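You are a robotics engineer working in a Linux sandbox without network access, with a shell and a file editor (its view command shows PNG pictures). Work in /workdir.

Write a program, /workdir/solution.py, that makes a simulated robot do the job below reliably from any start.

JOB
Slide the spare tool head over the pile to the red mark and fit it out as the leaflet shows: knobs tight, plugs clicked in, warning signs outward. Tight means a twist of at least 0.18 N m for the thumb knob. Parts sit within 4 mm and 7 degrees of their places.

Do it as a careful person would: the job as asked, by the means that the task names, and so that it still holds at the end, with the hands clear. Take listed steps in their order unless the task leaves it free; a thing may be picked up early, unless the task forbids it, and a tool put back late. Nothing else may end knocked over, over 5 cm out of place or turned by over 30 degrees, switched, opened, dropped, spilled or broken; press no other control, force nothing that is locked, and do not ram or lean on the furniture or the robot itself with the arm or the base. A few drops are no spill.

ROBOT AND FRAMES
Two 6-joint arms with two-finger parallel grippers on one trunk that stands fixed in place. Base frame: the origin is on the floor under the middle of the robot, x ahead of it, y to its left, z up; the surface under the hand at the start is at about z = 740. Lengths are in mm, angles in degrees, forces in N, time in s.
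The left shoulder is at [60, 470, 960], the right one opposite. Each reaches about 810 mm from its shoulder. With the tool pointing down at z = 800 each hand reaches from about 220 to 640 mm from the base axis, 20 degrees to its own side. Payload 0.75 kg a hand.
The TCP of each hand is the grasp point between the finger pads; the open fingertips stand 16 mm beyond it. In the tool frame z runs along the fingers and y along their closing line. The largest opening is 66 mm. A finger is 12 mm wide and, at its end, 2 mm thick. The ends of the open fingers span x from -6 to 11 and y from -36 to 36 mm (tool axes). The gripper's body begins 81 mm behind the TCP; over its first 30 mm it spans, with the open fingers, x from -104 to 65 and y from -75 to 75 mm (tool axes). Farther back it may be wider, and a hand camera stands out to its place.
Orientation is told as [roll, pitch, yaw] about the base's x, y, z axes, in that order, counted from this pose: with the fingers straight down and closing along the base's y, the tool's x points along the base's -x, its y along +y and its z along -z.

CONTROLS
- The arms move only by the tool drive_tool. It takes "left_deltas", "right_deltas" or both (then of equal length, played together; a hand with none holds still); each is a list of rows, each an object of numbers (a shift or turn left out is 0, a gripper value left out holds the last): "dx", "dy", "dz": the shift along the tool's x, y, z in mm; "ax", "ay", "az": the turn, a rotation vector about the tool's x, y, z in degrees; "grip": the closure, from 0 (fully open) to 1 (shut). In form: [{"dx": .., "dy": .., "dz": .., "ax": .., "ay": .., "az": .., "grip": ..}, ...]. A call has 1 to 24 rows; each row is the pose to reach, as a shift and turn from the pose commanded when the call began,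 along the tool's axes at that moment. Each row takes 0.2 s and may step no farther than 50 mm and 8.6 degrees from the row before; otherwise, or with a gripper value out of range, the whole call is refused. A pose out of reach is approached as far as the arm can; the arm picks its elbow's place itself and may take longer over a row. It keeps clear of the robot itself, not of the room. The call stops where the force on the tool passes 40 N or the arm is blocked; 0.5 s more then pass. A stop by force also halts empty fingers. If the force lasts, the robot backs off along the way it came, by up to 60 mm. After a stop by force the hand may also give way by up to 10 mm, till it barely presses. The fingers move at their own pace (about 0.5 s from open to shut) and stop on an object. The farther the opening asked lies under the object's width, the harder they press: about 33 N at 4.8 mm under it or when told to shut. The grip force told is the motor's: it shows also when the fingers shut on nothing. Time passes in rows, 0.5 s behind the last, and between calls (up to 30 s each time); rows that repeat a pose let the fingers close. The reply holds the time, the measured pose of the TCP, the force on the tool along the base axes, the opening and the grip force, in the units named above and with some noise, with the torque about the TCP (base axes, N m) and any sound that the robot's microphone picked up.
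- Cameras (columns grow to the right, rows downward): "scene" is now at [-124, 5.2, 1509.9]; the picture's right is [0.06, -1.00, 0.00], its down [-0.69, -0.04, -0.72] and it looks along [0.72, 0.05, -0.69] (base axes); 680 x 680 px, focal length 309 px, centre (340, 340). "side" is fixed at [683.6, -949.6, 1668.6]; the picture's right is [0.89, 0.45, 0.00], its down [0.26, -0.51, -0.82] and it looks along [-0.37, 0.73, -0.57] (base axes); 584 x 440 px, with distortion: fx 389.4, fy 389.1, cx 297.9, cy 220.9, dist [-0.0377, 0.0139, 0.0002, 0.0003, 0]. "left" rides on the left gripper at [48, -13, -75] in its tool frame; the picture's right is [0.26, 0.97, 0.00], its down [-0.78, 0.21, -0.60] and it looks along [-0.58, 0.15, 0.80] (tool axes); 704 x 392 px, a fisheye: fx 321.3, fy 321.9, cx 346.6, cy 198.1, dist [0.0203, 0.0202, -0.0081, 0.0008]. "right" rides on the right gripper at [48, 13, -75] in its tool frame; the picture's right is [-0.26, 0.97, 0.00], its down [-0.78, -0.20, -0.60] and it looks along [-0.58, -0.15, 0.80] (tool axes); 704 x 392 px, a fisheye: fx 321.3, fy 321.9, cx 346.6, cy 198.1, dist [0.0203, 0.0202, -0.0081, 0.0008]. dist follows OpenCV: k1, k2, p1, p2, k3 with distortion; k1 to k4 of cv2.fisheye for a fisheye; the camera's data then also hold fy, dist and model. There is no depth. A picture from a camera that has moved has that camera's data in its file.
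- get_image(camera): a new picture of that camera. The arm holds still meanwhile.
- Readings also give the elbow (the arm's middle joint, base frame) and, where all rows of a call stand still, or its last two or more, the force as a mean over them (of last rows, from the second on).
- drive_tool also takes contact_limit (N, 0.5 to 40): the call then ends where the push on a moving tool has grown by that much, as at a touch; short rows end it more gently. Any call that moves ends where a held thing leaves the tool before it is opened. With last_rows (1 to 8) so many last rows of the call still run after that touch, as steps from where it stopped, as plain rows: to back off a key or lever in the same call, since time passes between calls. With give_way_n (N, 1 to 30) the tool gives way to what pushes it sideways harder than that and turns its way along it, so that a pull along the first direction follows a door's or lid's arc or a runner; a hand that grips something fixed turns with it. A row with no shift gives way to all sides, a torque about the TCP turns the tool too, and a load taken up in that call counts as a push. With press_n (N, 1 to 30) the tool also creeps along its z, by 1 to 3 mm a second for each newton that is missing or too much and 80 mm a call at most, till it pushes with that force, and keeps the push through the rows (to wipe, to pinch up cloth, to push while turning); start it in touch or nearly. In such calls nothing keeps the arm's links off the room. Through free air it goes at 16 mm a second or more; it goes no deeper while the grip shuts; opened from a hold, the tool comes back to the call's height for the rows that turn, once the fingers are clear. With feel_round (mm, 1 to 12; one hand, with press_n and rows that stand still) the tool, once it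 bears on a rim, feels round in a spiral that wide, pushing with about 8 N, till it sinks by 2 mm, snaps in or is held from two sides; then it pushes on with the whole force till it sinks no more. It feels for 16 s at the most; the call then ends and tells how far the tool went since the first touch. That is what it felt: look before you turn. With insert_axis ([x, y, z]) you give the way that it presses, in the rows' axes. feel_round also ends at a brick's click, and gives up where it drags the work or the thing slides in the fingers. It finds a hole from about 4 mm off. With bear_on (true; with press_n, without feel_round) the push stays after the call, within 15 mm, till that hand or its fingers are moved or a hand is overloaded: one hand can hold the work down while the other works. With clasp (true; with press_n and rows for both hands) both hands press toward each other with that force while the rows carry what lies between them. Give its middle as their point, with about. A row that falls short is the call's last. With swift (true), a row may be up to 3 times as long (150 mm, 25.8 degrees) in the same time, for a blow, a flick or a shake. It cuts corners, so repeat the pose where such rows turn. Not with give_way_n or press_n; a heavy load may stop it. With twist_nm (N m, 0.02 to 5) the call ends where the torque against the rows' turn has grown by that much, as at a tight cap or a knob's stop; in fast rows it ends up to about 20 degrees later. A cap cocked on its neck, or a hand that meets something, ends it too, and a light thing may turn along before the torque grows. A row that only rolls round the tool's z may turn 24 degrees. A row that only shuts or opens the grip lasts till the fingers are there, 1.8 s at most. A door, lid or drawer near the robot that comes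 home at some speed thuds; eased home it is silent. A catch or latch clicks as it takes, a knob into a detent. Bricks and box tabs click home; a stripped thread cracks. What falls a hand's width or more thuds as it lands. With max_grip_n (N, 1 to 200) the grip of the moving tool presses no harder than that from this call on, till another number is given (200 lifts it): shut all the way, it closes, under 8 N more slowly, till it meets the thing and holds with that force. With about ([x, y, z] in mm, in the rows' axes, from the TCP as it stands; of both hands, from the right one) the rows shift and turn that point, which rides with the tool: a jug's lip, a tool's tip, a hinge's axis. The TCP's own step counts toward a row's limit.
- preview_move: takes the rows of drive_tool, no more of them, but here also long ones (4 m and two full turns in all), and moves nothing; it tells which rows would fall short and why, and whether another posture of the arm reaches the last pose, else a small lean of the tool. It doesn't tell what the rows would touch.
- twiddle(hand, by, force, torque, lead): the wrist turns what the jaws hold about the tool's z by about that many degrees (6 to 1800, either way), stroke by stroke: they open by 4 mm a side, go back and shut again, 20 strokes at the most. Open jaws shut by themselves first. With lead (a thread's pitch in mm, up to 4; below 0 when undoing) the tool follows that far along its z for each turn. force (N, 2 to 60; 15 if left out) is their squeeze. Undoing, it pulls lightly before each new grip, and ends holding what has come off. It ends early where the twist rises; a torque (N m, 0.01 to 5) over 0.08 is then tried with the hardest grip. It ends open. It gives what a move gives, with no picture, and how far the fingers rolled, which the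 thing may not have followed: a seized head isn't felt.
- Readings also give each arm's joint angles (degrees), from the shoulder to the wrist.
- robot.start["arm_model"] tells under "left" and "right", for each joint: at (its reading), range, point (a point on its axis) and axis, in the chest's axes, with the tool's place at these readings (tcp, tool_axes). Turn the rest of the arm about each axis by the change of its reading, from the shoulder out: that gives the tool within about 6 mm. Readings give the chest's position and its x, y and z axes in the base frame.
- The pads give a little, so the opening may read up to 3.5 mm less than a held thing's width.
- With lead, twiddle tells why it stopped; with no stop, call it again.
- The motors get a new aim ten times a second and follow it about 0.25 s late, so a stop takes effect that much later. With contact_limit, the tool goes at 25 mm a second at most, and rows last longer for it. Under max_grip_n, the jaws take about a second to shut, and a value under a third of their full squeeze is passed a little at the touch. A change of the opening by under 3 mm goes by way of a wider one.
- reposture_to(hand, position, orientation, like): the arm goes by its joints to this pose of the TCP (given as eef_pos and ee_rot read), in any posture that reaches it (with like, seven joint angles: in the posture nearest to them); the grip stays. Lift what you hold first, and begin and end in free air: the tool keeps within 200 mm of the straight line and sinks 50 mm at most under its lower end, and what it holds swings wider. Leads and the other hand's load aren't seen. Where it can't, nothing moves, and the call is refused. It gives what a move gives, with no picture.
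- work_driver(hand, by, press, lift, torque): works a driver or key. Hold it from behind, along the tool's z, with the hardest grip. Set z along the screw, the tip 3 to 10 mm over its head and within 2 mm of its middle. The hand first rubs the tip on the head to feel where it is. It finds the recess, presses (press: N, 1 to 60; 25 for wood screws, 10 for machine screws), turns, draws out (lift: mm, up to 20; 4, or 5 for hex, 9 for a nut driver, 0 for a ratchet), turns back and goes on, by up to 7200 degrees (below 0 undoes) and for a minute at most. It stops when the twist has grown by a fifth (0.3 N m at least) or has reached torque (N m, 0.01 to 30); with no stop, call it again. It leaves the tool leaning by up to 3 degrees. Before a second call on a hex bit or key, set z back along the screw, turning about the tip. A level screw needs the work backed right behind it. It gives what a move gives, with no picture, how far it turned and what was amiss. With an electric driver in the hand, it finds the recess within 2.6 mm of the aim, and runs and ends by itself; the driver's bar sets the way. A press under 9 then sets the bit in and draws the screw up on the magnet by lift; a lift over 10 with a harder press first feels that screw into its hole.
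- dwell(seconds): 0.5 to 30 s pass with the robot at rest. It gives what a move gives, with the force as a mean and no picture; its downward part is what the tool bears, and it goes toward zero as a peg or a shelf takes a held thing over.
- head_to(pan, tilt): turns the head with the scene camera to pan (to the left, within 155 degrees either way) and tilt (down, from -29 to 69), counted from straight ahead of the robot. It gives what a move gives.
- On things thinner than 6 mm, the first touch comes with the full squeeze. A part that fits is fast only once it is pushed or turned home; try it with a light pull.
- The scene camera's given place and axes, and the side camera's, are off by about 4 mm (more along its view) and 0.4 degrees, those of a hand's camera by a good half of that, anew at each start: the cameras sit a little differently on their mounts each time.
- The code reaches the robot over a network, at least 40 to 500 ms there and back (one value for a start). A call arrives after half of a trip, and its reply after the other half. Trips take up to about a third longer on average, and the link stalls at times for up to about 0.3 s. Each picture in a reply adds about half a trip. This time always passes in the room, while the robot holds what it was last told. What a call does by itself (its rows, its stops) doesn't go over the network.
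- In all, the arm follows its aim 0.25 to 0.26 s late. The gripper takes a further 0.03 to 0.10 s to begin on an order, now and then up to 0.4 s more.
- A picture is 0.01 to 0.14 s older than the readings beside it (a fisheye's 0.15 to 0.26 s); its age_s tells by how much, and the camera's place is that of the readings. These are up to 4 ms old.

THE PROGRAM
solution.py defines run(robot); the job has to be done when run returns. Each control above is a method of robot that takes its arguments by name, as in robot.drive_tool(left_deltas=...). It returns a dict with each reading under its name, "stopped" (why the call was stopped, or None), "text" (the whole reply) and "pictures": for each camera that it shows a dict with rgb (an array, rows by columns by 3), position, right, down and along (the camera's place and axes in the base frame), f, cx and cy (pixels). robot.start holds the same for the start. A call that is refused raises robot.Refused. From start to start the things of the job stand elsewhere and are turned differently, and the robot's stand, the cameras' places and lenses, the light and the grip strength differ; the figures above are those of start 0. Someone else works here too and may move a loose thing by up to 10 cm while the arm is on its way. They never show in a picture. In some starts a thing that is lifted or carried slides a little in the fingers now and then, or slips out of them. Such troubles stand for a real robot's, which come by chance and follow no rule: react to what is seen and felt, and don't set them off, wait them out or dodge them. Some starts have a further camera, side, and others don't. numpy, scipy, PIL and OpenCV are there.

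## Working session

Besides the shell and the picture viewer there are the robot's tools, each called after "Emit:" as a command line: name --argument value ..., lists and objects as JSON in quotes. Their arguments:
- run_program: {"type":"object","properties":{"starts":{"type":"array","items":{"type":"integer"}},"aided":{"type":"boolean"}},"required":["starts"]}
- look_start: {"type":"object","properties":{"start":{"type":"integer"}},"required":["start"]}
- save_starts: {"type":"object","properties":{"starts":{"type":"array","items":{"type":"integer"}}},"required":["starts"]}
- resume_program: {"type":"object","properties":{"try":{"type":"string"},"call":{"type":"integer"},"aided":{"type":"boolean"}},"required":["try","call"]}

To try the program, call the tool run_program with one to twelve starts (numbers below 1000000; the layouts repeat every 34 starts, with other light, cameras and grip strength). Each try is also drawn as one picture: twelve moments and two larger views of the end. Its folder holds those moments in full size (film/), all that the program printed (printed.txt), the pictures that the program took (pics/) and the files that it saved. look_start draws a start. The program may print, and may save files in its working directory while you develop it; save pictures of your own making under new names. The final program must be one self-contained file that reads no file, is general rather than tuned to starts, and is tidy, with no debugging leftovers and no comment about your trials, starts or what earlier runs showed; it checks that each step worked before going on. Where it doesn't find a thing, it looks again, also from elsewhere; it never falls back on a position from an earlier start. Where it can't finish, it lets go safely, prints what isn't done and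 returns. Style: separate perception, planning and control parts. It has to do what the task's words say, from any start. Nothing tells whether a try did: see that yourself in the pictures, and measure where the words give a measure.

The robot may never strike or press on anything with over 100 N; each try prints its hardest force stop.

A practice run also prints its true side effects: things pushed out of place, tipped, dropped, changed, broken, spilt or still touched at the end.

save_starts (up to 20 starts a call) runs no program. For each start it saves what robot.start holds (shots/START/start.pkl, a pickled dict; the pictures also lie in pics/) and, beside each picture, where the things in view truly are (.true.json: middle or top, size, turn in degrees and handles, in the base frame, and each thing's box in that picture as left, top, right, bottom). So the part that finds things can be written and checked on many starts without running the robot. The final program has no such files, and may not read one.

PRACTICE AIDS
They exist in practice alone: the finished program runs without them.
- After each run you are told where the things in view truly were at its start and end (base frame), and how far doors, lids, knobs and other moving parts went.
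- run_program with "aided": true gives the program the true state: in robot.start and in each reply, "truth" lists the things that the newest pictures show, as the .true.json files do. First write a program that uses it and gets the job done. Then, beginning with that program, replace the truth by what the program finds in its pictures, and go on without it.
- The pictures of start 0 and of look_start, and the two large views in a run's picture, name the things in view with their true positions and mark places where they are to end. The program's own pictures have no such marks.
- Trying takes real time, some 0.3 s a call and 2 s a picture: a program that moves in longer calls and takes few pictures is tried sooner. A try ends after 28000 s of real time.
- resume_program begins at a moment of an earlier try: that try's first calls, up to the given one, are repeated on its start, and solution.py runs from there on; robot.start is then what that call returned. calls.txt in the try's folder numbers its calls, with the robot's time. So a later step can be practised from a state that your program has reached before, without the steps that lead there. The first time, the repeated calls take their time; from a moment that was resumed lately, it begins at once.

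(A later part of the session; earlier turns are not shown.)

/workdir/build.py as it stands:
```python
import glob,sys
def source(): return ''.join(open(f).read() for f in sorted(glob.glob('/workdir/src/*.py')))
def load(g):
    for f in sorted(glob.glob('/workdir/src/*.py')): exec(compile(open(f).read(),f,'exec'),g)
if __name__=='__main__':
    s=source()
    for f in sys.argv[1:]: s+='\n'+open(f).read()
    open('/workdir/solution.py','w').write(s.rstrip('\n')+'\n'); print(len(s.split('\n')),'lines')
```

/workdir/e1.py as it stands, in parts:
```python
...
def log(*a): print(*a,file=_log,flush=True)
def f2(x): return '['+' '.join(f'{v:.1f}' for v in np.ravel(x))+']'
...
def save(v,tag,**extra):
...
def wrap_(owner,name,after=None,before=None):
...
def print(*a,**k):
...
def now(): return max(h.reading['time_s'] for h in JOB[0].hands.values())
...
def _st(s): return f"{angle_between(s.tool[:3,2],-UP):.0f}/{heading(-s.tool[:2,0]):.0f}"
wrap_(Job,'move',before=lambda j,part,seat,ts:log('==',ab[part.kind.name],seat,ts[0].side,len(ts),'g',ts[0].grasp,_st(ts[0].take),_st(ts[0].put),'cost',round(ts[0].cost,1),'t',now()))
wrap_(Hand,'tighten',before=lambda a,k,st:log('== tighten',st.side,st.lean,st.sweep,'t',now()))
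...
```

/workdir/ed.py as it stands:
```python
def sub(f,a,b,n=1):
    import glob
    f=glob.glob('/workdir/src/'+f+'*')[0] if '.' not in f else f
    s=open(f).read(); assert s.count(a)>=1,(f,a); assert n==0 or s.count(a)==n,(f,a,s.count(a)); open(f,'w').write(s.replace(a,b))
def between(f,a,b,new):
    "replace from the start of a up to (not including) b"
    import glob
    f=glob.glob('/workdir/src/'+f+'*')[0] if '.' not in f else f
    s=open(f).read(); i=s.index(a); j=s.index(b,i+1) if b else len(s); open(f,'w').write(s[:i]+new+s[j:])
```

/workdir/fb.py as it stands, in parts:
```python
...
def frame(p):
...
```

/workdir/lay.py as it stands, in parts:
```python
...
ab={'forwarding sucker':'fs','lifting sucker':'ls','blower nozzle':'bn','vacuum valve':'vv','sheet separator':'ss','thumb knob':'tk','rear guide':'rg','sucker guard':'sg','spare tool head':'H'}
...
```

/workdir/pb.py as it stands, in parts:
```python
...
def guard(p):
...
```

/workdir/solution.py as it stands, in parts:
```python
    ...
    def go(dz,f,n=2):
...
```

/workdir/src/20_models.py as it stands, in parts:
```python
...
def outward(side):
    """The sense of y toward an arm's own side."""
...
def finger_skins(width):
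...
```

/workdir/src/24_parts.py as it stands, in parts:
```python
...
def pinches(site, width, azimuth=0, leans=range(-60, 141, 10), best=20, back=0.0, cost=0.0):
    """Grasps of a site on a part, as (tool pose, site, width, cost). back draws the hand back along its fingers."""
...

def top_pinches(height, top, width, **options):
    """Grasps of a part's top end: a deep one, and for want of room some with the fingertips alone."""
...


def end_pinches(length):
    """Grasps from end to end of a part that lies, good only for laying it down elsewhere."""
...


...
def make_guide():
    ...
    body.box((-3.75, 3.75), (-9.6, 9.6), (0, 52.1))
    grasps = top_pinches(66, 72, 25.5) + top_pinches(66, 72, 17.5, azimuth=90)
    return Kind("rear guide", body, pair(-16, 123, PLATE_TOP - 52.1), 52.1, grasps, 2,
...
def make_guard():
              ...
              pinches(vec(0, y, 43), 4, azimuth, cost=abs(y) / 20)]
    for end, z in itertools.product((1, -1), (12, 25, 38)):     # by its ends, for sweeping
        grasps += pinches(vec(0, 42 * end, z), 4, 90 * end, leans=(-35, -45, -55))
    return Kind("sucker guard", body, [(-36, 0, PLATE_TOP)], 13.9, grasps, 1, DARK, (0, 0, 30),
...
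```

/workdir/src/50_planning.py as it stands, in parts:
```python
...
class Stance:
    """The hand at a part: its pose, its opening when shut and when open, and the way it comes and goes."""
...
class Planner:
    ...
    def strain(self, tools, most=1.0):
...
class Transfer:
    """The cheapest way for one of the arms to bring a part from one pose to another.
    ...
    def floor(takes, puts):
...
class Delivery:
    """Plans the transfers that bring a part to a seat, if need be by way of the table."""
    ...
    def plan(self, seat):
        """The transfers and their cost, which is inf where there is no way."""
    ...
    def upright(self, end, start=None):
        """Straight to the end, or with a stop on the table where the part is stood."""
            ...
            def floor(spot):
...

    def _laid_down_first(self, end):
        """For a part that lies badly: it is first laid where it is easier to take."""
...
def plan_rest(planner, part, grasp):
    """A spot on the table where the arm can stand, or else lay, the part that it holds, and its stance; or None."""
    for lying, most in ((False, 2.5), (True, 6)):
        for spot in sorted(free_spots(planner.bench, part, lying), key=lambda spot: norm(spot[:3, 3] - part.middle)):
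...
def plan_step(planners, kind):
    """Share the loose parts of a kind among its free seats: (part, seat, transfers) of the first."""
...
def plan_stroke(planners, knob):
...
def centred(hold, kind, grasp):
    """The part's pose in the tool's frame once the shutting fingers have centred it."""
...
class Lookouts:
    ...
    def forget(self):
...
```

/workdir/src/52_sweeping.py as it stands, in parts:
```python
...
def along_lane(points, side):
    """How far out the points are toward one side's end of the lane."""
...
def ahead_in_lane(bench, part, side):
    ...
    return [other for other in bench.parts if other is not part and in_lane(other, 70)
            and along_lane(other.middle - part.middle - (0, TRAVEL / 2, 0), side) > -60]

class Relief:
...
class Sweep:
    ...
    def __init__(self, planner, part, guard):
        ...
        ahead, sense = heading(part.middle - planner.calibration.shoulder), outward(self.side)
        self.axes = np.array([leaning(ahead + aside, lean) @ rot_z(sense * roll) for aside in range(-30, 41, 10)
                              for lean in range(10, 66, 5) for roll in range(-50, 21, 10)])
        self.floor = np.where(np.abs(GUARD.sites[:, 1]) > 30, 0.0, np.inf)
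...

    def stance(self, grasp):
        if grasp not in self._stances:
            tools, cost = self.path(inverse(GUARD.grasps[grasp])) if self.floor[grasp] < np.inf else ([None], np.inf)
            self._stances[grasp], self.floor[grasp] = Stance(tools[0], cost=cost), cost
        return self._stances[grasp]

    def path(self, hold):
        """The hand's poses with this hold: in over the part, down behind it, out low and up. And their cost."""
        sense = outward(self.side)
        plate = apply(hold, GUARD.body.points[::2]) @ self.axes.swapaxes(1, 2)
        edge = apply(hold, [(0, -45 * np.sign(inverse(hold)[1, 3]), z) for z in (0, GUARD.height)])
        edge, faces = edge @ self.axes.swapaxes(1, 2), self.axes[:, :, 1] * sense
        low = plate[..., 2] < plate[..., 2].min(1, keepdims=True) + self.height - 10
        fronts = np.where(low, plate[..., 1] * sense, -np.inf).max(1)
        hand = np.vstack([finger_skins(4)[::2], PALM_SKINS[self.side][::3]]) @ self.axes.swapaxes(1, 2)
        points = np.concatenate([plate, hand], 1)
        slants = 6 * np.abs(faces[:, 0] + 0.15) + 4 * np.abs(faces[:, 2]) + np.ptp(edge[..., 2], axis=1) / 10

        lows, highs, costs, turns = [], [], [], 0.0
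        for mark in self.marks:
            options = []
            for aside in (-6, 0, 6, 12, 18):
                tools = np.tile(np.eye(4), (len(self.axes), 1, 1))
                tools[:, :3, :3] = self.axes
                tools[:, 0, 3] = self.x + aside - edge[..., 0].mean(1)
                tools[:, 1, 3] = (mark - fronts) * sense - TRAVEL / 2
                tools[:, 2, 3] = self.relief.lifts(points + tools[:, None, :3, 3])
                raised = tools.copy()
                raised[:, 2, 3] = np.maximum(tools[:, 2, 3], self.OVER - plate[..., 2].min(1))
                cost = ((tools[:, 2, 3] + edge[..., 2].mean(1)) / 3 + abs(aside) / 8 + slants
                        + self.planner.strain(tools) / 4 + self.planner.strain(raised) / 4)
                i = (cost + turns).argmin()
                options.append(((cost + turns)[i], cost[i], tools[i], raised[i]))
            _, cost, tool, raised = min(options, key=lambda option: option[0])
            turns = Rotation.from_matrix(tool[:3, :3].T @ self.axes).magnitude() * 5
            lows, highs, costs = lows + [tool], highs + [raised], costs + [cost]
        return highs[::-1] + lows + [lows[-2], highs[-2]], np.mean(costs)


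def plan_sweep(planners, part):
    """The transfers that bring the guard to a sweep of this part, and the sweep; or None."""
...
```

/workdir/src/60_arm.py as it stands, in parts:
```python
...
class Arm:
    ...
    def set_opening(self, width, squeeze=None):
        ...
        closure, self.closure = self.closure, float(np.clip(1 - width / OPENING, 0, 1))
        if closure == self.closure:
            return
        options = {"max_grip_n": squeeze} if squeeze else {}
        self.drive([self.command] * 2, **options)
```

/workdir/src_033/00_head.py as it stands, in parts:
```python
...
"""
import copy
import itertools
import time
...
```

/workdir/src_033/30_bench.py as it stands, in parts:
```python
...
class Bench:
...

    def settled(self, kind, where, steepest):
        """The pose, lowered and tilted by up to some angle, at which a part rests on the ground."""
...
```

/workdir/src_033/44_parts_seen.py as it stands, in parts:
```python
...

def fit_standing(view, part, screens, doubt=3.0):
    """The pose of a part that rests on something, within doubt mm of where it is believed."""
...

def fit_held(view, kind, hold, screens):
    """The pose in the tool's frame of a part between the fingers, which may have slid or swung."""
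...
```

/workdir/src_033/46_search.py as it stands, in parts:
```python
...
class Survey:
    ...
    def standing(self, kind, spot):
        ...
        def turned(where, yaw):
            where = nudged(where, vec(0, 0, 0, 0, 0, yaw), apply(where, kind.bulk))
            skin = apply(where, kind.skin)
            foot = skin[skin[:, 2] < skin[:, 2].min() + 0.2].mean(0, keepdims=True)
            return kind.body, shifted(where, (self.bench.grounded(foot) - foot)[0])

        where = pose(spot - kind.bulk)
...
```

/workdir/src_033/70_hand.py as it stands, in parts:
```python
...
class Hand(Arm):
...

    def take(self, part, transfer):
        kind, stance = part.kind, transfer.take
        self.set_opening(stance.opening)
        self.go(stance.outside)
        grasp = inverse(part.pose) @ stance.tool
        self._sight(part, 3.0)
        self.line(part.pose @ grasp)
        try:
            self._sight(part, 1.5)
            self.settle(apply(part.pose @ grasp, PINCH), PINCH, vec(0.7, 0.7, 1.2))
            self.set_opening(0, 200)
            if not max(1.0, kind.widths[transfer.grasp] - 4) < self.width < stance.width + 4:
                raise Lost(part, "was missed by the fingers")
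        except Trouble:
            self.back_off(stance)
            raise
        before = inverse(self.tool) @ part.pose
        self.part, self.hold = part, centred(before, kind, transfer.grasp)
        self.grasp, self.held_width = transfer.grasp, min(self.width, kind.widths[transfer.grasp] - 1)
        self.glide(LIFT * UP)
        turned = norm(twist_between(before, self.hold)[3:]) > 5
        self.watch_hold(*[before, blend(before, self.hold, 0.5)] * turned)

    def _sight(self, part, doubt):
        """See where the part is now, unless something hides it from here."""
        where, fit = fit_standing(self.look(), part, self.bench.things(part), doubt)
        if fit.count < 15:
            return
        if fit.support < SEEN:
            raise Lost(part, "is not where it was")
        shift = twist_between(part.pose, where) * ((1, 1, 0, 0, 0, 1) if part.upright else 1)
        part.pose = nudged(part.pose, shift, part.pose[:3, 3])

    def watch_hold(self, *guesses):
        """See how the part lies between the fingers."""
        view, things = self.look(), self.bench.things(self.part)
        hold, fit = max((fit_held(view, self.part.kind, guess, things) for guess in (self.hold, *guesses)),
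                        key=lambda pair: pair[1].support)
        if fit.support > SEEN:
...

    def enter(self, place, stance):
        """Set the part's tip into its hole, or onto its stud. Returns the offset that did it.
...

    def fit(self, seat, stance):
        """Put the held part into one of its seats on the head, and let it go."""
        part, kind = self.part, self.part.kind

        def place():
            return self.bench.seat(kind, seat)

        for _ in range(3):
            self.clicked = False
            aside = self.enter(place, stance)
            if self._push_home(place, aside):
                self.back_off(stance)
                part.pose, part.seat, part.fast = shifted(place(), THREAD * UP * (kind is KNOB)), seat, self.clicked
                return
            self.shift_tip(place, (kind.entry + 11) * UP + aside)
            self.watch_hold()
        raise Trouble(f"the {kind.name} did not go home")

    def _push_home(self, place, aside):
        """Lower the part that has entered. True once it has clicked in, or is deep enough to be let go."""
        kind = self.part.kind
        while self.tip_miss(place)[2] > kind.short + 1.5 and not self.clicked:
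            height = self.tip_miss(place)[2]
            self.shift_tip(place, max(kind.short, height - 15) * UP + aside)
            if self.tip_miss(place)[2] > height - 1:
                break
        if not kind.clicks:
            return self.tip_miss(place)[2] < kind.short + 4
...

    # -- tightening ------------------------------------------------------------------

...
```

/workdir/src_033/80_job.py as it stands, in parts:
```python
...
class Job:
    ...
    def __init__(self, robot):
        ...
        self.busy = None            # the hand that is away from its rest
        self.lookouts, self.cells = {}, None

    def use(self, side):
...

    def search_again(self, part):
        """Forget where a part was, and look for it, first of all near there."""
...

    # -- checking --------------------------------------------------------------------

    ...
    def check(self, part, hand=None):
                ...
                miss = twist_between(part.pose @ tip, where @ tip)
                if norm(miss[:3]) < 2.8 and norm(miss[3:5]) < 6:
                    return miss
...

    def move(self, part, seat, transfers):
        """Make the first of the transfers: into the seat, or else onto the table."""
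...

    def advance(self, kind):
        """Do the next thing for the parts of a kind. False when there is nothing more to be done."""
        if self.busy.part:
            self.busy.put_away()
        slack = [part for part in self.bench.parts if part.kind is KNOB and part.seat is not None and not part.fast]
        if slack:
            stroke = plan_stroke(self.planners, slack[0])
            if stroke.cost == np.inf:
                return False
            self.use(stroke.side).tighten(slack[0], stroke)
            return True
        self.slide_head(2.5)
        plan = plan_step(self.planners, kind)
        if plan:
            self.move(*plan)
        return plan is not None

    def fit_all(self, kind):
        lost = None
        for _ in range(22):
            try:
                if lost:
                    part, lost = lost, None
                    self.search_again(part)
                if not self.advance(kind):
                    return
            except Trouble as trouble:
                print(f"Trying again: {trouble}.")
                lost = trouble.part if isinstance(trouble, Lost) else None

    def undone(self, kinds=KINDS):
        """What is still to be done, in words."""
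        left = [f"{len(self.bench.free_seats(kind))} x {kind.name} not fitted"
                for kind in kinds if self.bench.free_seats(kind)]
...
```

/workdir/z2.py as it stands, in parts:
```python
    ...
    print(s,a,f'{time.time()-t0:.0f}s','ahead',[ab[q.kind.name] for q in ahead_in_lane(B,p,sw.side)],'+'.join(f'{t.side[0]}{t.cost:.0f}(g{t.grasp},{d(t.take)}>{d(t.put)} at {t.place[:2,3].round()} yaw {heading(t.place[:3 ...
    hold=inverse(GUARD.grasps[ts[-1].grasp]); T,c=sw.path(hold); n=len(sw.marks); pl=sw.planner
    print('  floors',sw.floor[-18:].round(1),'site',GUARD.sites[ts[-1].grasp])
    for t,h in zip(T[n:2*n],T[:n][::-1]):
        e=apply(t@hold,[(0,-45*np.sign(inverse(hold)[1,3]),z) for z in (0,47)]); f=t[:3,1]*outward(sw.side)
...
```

View /workdir/v/a.png

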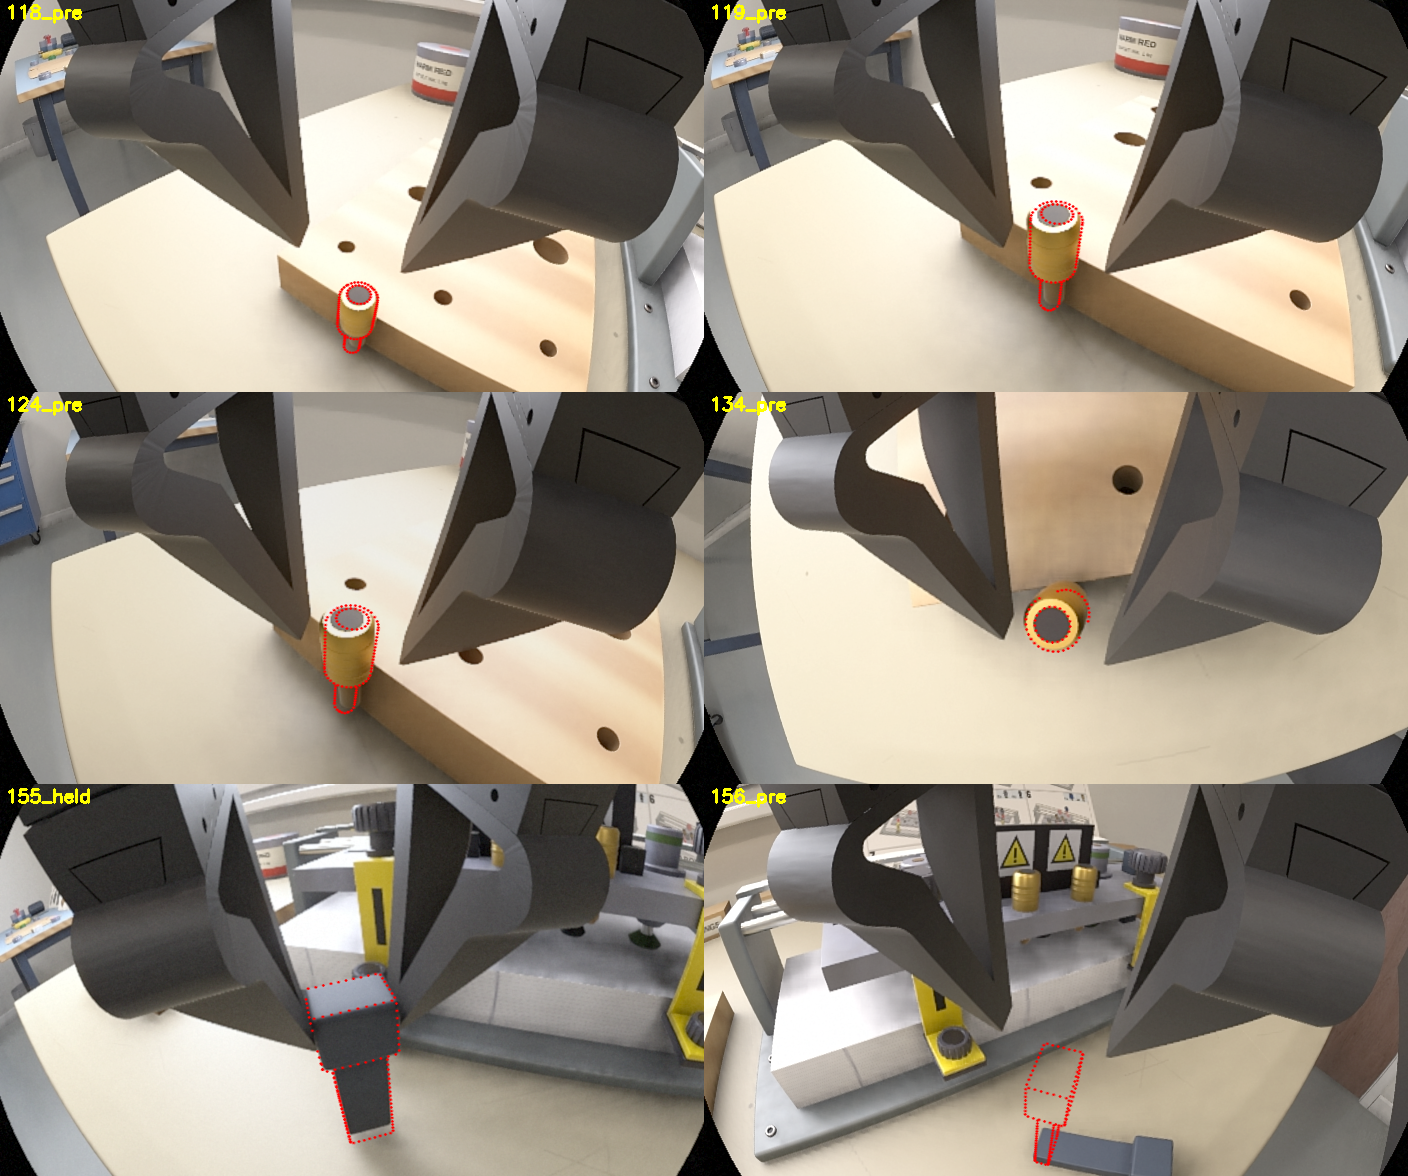

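```bash
cd /workdir && python - <<'E'
from ed import *
# ---- perception: perched parts
between('44','def fit_standing','def fit_held','''def fit_standing(view, part, screens, doubt):
    """The pose of a part that rests on something, within doubt mm of where it is believed.

    A part that stands is taken to stand square, unless it is seen to lean or to hang on an edge.
    """
    x, y, z, roll, pitch, yaw = np.eye(6)
    shifts, screens = [(x * doubt / 3, 5), (y * doubt / 3, 5)], screens + view.fingers()

    def fitted(rise, tilt, axes):
        freedom = np.diag([doubt, doubt, rise, tilt, tilt, 3.0 if part.shows_yaw else 0.01])
        trials = twist_grid(*shifts, *axes, *[(4 * yaw, 1)] * part.shows_yaw)
        return fit_thing(view, part.thing, screens, freedom, part.middle, trials)

    if not part.upright:
        return fitted(1.0, 2.0, [])
    where, fit = fitted(0.4, 0.5, [])
    if fit.support < 0.5 and part.kind.clicks:
        perched = fitted(2.0, 4.0, [(2.5 * z, 1), (5 * roll, 1), (5 * pitch, 1)])
        if perched[1].support > fit.support + 0.12:
            return perched
    return nudged(part.pose, twist_between(part.pose, where) * (1, 1, 0, 0, 0, 1), part.pose[:3, 3]), fit


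''')
sub('24','top_pinches(66, 72, 25.5) +','top_pinches(66, 72, 25.5, cost=1.5) +')
between('24','def top_pinches','def end_pinches','''def top_pinches(height, top, width, cost=0.0, **options):
    """Grasps of a part's top end: a deep one, and for want of room some with the fingertips alone."""
    return [grasp for z, back, more in ((height, 0, 0), (height, 5, 0), (top - 4, 3.5, 1), (top - 3, 5.5, 2))
            for grasp in pinches(z * UP, width, back=back, cost=cost + more, **options)]


''')
sub('24','''itertools.product((1, -1), (12, 25, 38)):''','''itertools.product((1, -1), (25, 38)):''')
sub('24','leans=(-35, -45, -55))','leans=(-35, -45))')
# ---- arm, hand
sub('60','''        if closure == self.closure:
            return
        options = {"max_grip_n": squeeze} if squeeze else {}
        self.drive([self.command] * 2, **options)''','''        if squeeze:
            self.drive([self.command] * 2, max_grip_n=squeeze)
        elif closure != self.closure:
            self.drive([self.command] * 2)''')
between('70','    def take(self, part, transfer):','    def watch_hold','''    def take(self, part, transfer):
        """Pinch the part lightly, let it turn to the pads as the squeeze grows, and lift it."""
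        kind, stance = part.kind, transfer.take
        self.set_opening(stance.opening)
        self.go(stance.outside)
        grasp, width = inverse(part.pose) @ stance.tool, kind.widths[transfer.grasp]
        self._sight(part, 3.0)
        self.line(part.pose @ grasp)
        try:
            self._sight(part, 1.5)
            self.settle(apply(part.pose @ grasp, PINCH), PINCH, vec(0.7, 0.7, 1.2))
            before = inverse(self.tool) @ part.pose
            self.set_opening(0, 5)
            if width + 0.6 < self.width < stance.width + 4:
                self.glide(3 * UP)
                for squeeze in (8, 12, 18):
                    self.set_opening(0, squeeze)
            self.set_opening(0, 200)
            if not max(1.0, width - 4) < self.width < stance.width + 4:
                raise Lost(part, "was missed by the fingers")
        except Trouble:
            self.back_off(stance)
            raise
        self.part, self.hold = part, centred(before, kind, transfer.grasp)
        self.grasp, self.held_width = transfer.grasp, min(self.width, width - 1)
        self.glide(max(LIFT, self.bench.depth(part) + 18) * UP)
        turned = norm(twist_between(before, self.hold)[3:]) > 5
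        self.watch_hold(*[before, blend(before, self.hold, 0.5)] * turned)

    def _sight(self, part, doubt):
        """See where the part is now, unless something hides it from here."""
        where, fit = fit_standing(self.look(), part, self.bench.things(part), doubt)
        if fit.count >= 15:
            if fit.support < SEEN:
                raise Lost(part, "is not where it was")
            part.pose = where

''')
sub('30','''    def settled(self''','''    def depth(self, part):
        """How deep the part's foot is in a hole or a slot."""
        skin = apply(part.pose, part.kind.skin)
        foot = skin[skin[:, 2] < skin[:, 2].min() + 0.2].mean(0, keepdims=True)
        return (self.grounded(foot) - foot)[0, 2]

    def settled(self''')
sub('46','''            skin = apply(where, kind.skin)
            foot = skin[skin[:, 2] < skin[:, 2].min() + 0.2].mean(0, keepdims=True)
            return kind.body, shifted(where, (self.bench.grounded(foot) - foot)[0])
''','''            return kind.body, shifted(where, self.bench.depth(kind, where) * UP)
''')
sub('30','''    def depth(self, part):
        """How deep the part's foot is in a hole or a slot."""
        skin = apply(part.pose, part.kind.skin)
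''','''    def depth(self, kind, where):
        """How far a part's foot is under the ground about it, as in a hole or a slot."""
        skin = apply(where, kind.skin)
''')
sub('70','self.bench.depth(part)','self.bench.depth(kind, part.pose)')
between('70','    def fit(self, seat, stance):','    def _push_home','''    def fit(self, seat, stance):
        """Put the held part into one of its seats on the head, and let it go."""
        part, kind = self.part, self.part.kind

        def place():
            return self.bench.seat(kind, seat)

        try:
            self._insert(place, stance)
        except Lost:
            if norm((part.pose - place())[:2, 3]) > 6:      # else it may have slid into its seat
                raise
        self.back_off(stance)
        part.pose, part.seat, part.fast = shifted(place(), THREAD * UP * (kind is KNOB)), seat, self.clicked

    def _insert(self, place, stance):
        kind = self.part.kind
        for _ in range(3):
            self.clicked = False
            aside = self._enter(place, stance)
            if self._push_home(place, aside):
                return
            self.shift_tip(place, (kind.entry + 11) * UP + aside)
            self.watch_hold()
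        raise Trouble(f"the {kind.name} did not go home")

''')
sub('70','    def enter(self, place, stance):','    def _enter(self, place, stance):')
sub('70','''    # -- tightening''','''    def sweep(self, plan):
        """Draw the held guard along the lane behind the frame."""
        for _ in range(2):
            way_in, way_out, cost = plan.path(self.hold)
            if cost == np.inf:
                raise Trouble("the sucker guard has slid too far in the fingers")
            self.go(way_in[0])
            self.watch_hold()
        self.travel(way_in, pace=12)
        self.look()
        self.travel(way_out, pace=3)

    # -- tightening''')
# ---- planning
sub('50','''    def _laid_down_first(self, end):''','''    def aside(self):
        """The transfer to a free spot on the table; its cost is inf where there is none."""
        spots = sorted(self.spots(not self.part.upright), key=lambda spot: Transfer.floor(self.start, spot))
        return min((Transfer(self.start, spot) for spot in spots[:20]), key=lambda transfer: transfer.cost)

    def _laid_down_first(self, end):''')
sub('52','''            and along_lane(other.middle - part.middle - (0, TRAVEL / 2, 0), side) > -60]''','''            and along_lane(other.middle, side) > along_lane(part.middle, side) - 60]''')
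between('52','    def stance(self, grasp):',None,'''    def stance(self, grasp):
        if grasp not in self._stances:
            self._stances[grasp] = Stance()
            if self.floor[grasp] < np.inf:
                way_in, _, self.floor[grasp] = self.path(inverse(GUARD.grasps[grasp]))
                self._stances[grasp] = Stance(way_in[0], cost=self.floor[grasp])
        return self._stances[grasp]

    def path(self, hold):
        """The hand's poses with this hold, in over the part and out low behind it, and their cost."""
        sense, turned = outward(self.side), self.tools[:, :3, :3].swapaxes(1, 2)
        plate, faces = apply(hold, GUARD.body.points) @ turned, turned[:, 1] * sense
        edge = apply(hold, [(0, -45 * np.sign(inverse(hold)[1, 3]), z) for z in (0, GUARD.height)]) @ turned
        points = np.concatenate([plate, np.vstack([finger_skins(4), PALM_SKINS[self.side]]) @ turned], 1)
        bottoms = plate[..., 2].min(1)
        fronts = np.where(plate[..., 2] < bottoms[:, None] + self.height - 10, plate[..., 1] * sense, -np.inf).max(1)
        slants = 6 * np.abs(faces[:, 0] + 0.15) + 4 * np.abs(faces[:, 2]) + np.ptp(edge[..., 2], axis=1) / 10

        def placed(mark, aside, chosen, coarseness):
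            """The poses, low and raised, of some turns of the hand at a mark, and their costs."""
            lows = self.tools[chosen]
            lows[:, 0, 3] = self.x + aside - edge[chosen, :, 0].mean(1)
            lows[:, 1, 3] = (mark - fronts[chosen]) * sense - TRAVEL / 2
            lows[:, 2, 3] = self.relief.lifts(points[chosen, ::coarseness] + lows[:, None, :3, 3])
            highs = lows.copy()
            highs[:, 2, 3] = np.maximum(lows[:, 2, 3], self.OVER - bottoms[chosen])
            strains = self.planner.strain(lows) + self.planner.strain(highs)
            heights = lows[:, 2, 3] + edge[chosen, :, 2].mean(1)
            return lows, highs, heights / 3 + abs(aside) / 8 + slants[chosen] + strains / 4

        steps, changes = [], np.zeros(len(turned))
        for mark in self.marks:
            options = []
            for aside in (-6, 0, 6, 12, 18):
                chosen = np.argsort(placed(mark, aside, np.arange(len(turned)), 9)[2] + changes)[:30]
                options += zip(*placed(mark, aside, chosen, 1), changes[chosen])
            steps.append(min(options, key=lambda option: option[2] + option[3]))
            changes = 5 * Rotation.from_matrix(turned @ steps[-1][0][:3, :3]).magnitude()
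        lows, highs, costs, _ = zip(*steps)
        return highs[::-1], [*lows, lows[-2], highs[-2]], max(costs) + len(steps) / 10


def plan_sweep(planners, part):
    """For a part in the lane: the guard, the transfers that bring it there, and the sweep. Or None."""
    guards = planners[0].bench.loose(GUARD)
    if guards and in_lane(part) and part is not guards[0]:
        sweeps = [Sweep(planner, part, guards[0]) for planner in planners]
        transfers, cost = Delivery(planners, guards[0]).upright(sweeps)
        if cost < np.inf:
            return guards[0], transfers, sweeps[SIDES.index(transfers[-1].side)]
    return None
''')
sub('52','''        self.axes = np.array([leaning(ahead + aside, lean) @ rot_z(sense * roll) for aside in range(-30, 41, 10)
                              for lean in range(10, 66, 5) for roll in range(-50, 21, 10)])''','''        self.tools = np.array([pose(rotation=leaning(ahead + sense * aside, lean) @ rot_z(sense * roll))
                               for aside in range(-30, 41, 10) for lean in range(20, 66, 5)
                               for roll in range(-50, 21, 10)])''')
# ---- job
between('80','    def search_again(self, part):','    # -- checking','''    def search_again(self, parts):
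        """Forget where some parts were, and look for them, first of all near the first."""
        known = self.bench.parts = [part for part in self.bench.parts if part not in parts]
        for lookouts in self.lookouts.values():
            lookouts.forget()
        near, count = parts[0].middle, len(known)
        self.search(Survey(self.bench, near), np.float32(0.02 + closeness(self.cells, near, 90)))
        for found, part in itertools.product(self.bench.parts[count:], parts):
            if found.kind is part.kind and norm(found.middle - part.middle) < 8:
                found.mishaps = part.mishaps

''')
sub('80','''        known = self.bench.parts = [part for part in self.bench.parts if part not in parts]
''','''        self.bench.parts = [part for part in self.bench.parts if part not in parts]
''')
sub('80','len(known)','len(self.bench.parts)')
sub('80','''                if norm(miss[:3]) < 2.8 and norm(miss[3:5]) < 6:''','''                if norm(miss[:3]) < 2.8 and norm(miss[3:5]) < 6 and part.fast >= part.kind.clicks:''')
between('80','    def move(self, part, seat, transfers):','    def advance','''    @contextlib.contextmanager
    def handling(self, part, transfer):
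        """The hand that has taken the part. Trouble counts against its grasp."""
        hand = self.use(transfer.side)
        try:
            hand.take(part, transfer)
            yield hand
        except Trouble:
            part.mishaps[hand.side][transfer.grasp] += 1
            raise

    def relay(self, part, transfer):
        with self.handling(part, transfer) as hand:
            hand.stand(transfer.place, transfer.put)

    def deliver(self, part, seat, transfers):
        """Make the first of the transfers: onto the table, or else into the seat."""
        if len(transfers) > 1:
            return self.relay(part, transfers[0])
        with self.handling(part, transfers[0]) as hand:
            hand.fit(seat, transfers[0].put)
            miss = self.check(part, hand)
            if part.kind is SEPARATOR:
                self.square(part, miss[5])

    def fetch(self, part, guard, transfers, sweep):
        """Do the next thing toward sweeping a part out from behind the frame with the guard."""
        ahead = ahead_in_lane(self.bench, part, sweep.side)
        for other in ahead:
            transfer = Delivery(self.planners, other).aside()
            if transfer.cost < np.inf:
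                return self.relay(other, transfer)
        if len(transfers) > 1:
            return self.relay(guard, transfers[0])
        with self.handling(guard, transfers[0]) as hand:
            hand.sweep(sweep)
            self.unsure += [part, *ahead]
            part.pose = shifted(part.pose, (0, (guard.middle - part.middle)[1] + 30 * hand.outward, 0))
            hand.put_away()

''')
between('80','    def advance','    def undone','''    def advance(self, kind):
        """Do the next thing for the parts of a kind. False when there is nothing more to be done."""
        if self.busy.part:
            self.busy.put_away()
        if self.unsure:
            parts, self.unsure = self.unsure, []
            self.search_again(parts)
        slack = [part for part in self.bench.parts if part.kind is KNOB and part.seat is not None and not part.fast]
        if slack:
            stroke = plan_stroke(self.planners, slack[0])
            if stroke.cost < np.inf:
                self.use(stroke.side).tighten(slack[0], stroke)
            return stroke.cost < np.inf
        self.slide_head(2.5)
        if plan := plan_step(self.planners, kind):
            self.deliver(*plan)
            return True
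        for part in self.bench.loose(kind):
            if plan := plan_sweep(self.planners, part):
                self.fetch(part, *plan)
                return True
        return False

    def fit_all(self, kind):
        for _ in range(26):
            try:
                if not self.advance(kind):
                    return
            except Trouble as trouble:
                print(f"Trying again: {trouble}.")
                self.unsure += [trouble.part] if isinstance(trouble, Lost) else []

''')
sub('80','''        self.lookouts, self.cells = {}, None
''','''        self.unsure = []            # the parts that have to be looked for anew
        self.lookouts, self.cells = {}, None
''')
E
cat src/00_head.py
python - <<'E'
import sys; sys.path.insert(0,'/workdir')
from ed import *
sub('00','import copy\n','import contextlib\nimport copy\n')
sub('/workdir/e1.py',"""wrap_(Job,'move',before=lambda j,part,seat,ts:log('==',ab[part.kind.name],seat,ts[0].side,len(ts),'g',ts[0].grasp,_st(ts[0].take),_st(ts[0].put),'cost',round(ts[0].cost,1),'t',now()))""",
"""SEAT=[0,1]
wrap_(Job,'deliver',before=lambda j,part,seat,ts:SEAT.__setitem__(slice(0,2),[seat,len(ts)]))
wrap_(Job,'fetch',before=lambda j,part,g,ts,sw:SEAT.__setitem__(slice(0,2),['F',len(ts)]))
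wrap_(Job,'handling',before=lambda j,part,t:log('==',ab[part.kind.name],SEAT[0],t.side,SEAT[1],'g',t.grasp,_st(t.take),_st(t.put),'cost',round(t.cost,1),'t',now()))
wrap_(Arm,'set_opening',lambda r,a,w,sq=None:sq and sq<200 and log('   squeeze',sq,a.width))
def _sweep(hand,plan):
    log('== sweep 0',hand.side,'1 t',now()); tr=hand.travel
    def travel(T,pace=45,**k):
        if pace!=3: return tr(T,pace=pace,**k)
        for i in range(0,len(T),2):
            ok=tr(T[i:i+2],pace=pace,**k); v=hand.picture(); n=save(v,'sweep',kind=GUARD.name,where=hand.part.pose)
            log(f'   [{n}] sweep',f2(twist_between(T[i:i+2][-1],hand.tool)),f2(hand.part.middle),'low',round(apply(hand.part.pose,GUARD.skin)[:,2].min(),1),hand.read('wrist_force'))
        return ok
    hand.travel=travel
    try: _sw(hand,plan)
    finally: del hand.travel
_sw=Hand.sweep; Hand.sweep=_sweep""")
sub('/workdir/z2.py',"T,c=sw.path(hold)","A,T,c=sw.path(hold)")
sub('/workdir/z2.py',"zip(T[n:2*n],T[:n][::-1])","list(zip(T,A[::-1]))[::2]")
sub('/workdir/z2.py',"sw.floor[-18:]","sw.floor[-8:]")
E
(timeout 500 python z2.py 4 11 > /tmp/a.txt 2>&1 &) ; timeout 500 python z2.py 12 7 0 > /tmp/b.txt 2>&1; sleep 5; cat /tmp/a.txt /tmp/b.txt
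```

```text
"""Slide the spare tool head to the red mark and fit it out as its leaflet shows.

Lengths are in mm and angles in degrees. Poses are 4 x 4 matrices. The file has
five parts: geometry, models, perception, planning and control; run() is last.
"""
import copy
import itertools
import time

import cv2
import numpy as np
from scipy.spatial import ConvexHull
from scipy.spatial.transform import Rotation



class Trouble(Exception):
    """Something did not go as planned; the step may be tried again."""
320 556 260 134
4 fs 11s ahead ['fs'] r1(g8,20/90>20/90 at [-175.   70.] yaw -0)+l21(g128,35/90>45/-2 at [151. 193.] yaw -99)
  floors [17.7 19.  17.1 19.5 17.7 19.  17.1 19.5] site [ 0. 42. 38.]
   [153.  18.  28. 109.  34.  28.] face 70 tilt -8 lean 55 az -26 tip [129.  39. 109.] room [ 3.9 15.1] str 598
   [153.  53.  19. 109.  69.  24.] face 71 tilt -8 lean 50 az -26 tip [135.  71. 103.] room [ 3.9 17.9] str 596
   [153.  87.  10. 109. 103.  18.] face 71 tilt -7 lean 45 az -26 tip [142. 102.  95.] room [ 3.6 20. ] str 598
   [146. 122.   5. 104. 137.  17.] face 72 tilt -6 lean 40 az -26 tip [142. 133.  91.] room [ 3.6 17.8] str 598
   [146. 154.   5. 104. 169.  17.] face 72 tilt -6 lean 40 az -26 tip [142. 165.  91.] room [-1.9 19.3] str 582
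   [142. 189.   3.  96. 197.  12.] face 81 tilt -7 lean 45 az -16 tip [128. 202.  89.] room [-0.4 20. ] str 540
11 bn 12s ahead [] r4(g8,28/97>20/90 at [-175.  -70.] yaw -0)+l14(g128,35/90>50/11 at [167. 211.] yaw -88)
  floors [10.9 11.5 10.7 11.  10.9 11.5 10.7 11. ] site [ 0. 42. 38.]
   [163.  78.  17. 117.  82.  21.] face 86 tilt 0 lean 50 az -4 tip [140.  80. 101.] room [3.5 9.7] str 600
   [163. 104.   7. 117. 111.  16.] face 83 tilt -7 lean 45 az -14 tip [149. 116.  92.] room [ 3.5 18.3] str 597
   [169. 142.   3. 123. 146.  12.] face 86 tilt 0 lean 45 az -4 tip [153. 143.  89.] room [ 3.5 13.7] str 597
   [163. 173.   4. 117. 172.  12.] face 93 tilt -7 lean 45 az -4 tip [147. 183.  89.] room [3.8 7.2] str 576
   [163. 205.   4. 117. 204.   8.] face 92 tilt -8 lean 50 az -4 tip [140. 215.  87.] room [ 3.4 10.6] str 544
320 556 260 134
12 fs 11s ahead ['vv'] r5(g10,42/86>40/50 at [-175.   50.] yaw -40)+l20(g132,35/-130>45/5 at [154. 200.] yaw 88)
  floors [18.3 18.6 16.8 18.7 18.3 18.6 16.8 18.7] site [  0. -42.  38.]
   [151. -14.  29. 107.   4.  29.] face 67 tilt -8 lean 55 az -29 tip [128.   9. 110.] room [ 3.8 12.3] str 595
   [151.  21.  19. 107.  39.  24.] face 68 tilt -8 lean 50 az -29 tip [134.  40. 103.] room [ 3.1 17.8] str 599
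   [151.  53.  19. 107.  71.  24.] face 68 tilt -8 lean 50 az -29 tip [134.  72. 103.] room [ 3.1 17.9] str 584
   [158.  93.   7. 112. 104.  16.] face 78 tilt -7 lean 45 az -19 tip [145. 107.  93.] room [ 3.5 17.9] str 595
   [152. 132.   4. 106. 135.  16.] face 89 tilt -6 lean 40 az -9 tip [144. 142.  90.] room [ 3.5 20. ] str 601
   [152. 164.   4. 106. 167.  16.] face 89 tilt -6 lean 40 az -9 tip [144. 174.  90.] room [ 3.9 17.1] str 589
   [146. 195.   3. 100. 198.  12.] face 88 tilt -7 lean 45 az -9 tip [131. 206.  89.] room [-7.7 13.6] str 550
7 ss 10s ahead ['tk'] r12(g132,35/-90>45/-15 at [ 170. -247.] yaw 82)
  floors [9.4 8.7 9.  8.8 9.4 8.7 9.  8.8] site [  0. -42.  38.]
   [ 161. -100.    4.  119. -119.   12.] face -68 tilt -7 lean 45 az 29 tip [ 151. -116.   89.] room [ 3.6 14. ] str 593
   [ 161. -132.    4.  119. -151.   12.] face -68 tilt -7 lean 45 az 29 tip [ 151. -148.   89.] room [ 3.6 14. ] str 577
   [ 161. -164.    4.  119. -183.   12.] face -68 tilt -7 lean 45 az 29 tip [ 151. -180.   89.] room [3.6 7.2] str 563
   [ 163. -209.    4.  117. -211.   12.] face -88 tilt -7 lean 45 az 9 tip [ 148. -220.   89.] room [-5.1  7.2] str 550
   [ 163. -240.    3.  117. -234.   12.] face -98 tilt -7 lean 45 az -1 tip [ 146. -248.   89.] room [3.3 8.2] str 545
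0 ss 11s ahead [] r13(g132,35/-90>45/-4 at [ 181. -250.] yaw 86)
  floors [11.5 10.4  9.9 10.6 11.5 10.4  9.9 10.6] site [  0. -42.  38.]
   [ 172.  -89.    5.  128. -104.   12.] face -74 tilt -23 lean 50 az 36 tip [ 164. -125.   84.] room [3.9 4.8] str 597
   [ 172. -121.    5.  128. -136.   12.] face -74 tilt -23 lean 50 az 36 tip [ 164. -157.   84.] room [3.9 6.3] str 578
   [ 172. -165.    4.  128. -177.   13.] face -78 tilt -14 lean 45 az 26 tip [ 164. -188.   87.] room [3.2 8. ] str 577
   [ 173. -205.    3.  127. -214.   12.] face -81 tilt -7 lean 45 az 16 tip [ 159. -218.   89.] room [3.3 8.2] str 564
   [ 173. -249.    3.  127. -246.   12.] face -94 tilt -0 lean 45 az -4 tip [ 157. -248.   89.] room [3.6 5.6] str 570
```

```bash
cd /workdir && python - <<'E'
from ed import *
sub('50','''        return min((Transfer(self.start, spot) for spot in spots[:20]), key=lambda transfer: transfer.cost)''','''        return min([Transfer(self.start, spot) for spot in spots[:20] or [[]]], key=lambda transfer: transfer.cost)''')
sub('50','((False, 2.5), (True, 6))','((False, 2.5), (False, 6), (True, 6))')
E
cat > e3.py <<'E'
def _work(j):
    j.locate(); j.survey(); j.slide_head(1.5)
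    hard=[p for p in j.bench.parts if in_lane(p) and Delivery(j.planners,p).plan(0)[1]==np.inf and Delivery(j.planners,p).plan(len(p.kind.seats)-1)[1]==np.inf]
    log('hard',[ab[p.kind.name] for p in hard])
    k=hard[0].kind if hard else SEPARATOR
    if hard:
        k.seats=k.seats; keep=[p for p in j.bench.loose(k) if p is not hard[0]]
        for p,n in zip(keep,[0]): p.seat=1-int(hard[0].middle[1]>0); p.fast=True
    j.fit_all(k)
    j.fit_all(GUARD)
Job.work=_work
E
python build.py e1.py e3.py && python -c "import ast;ast.parse(open('solution.py').read())"
```

```text
2810 lines
```

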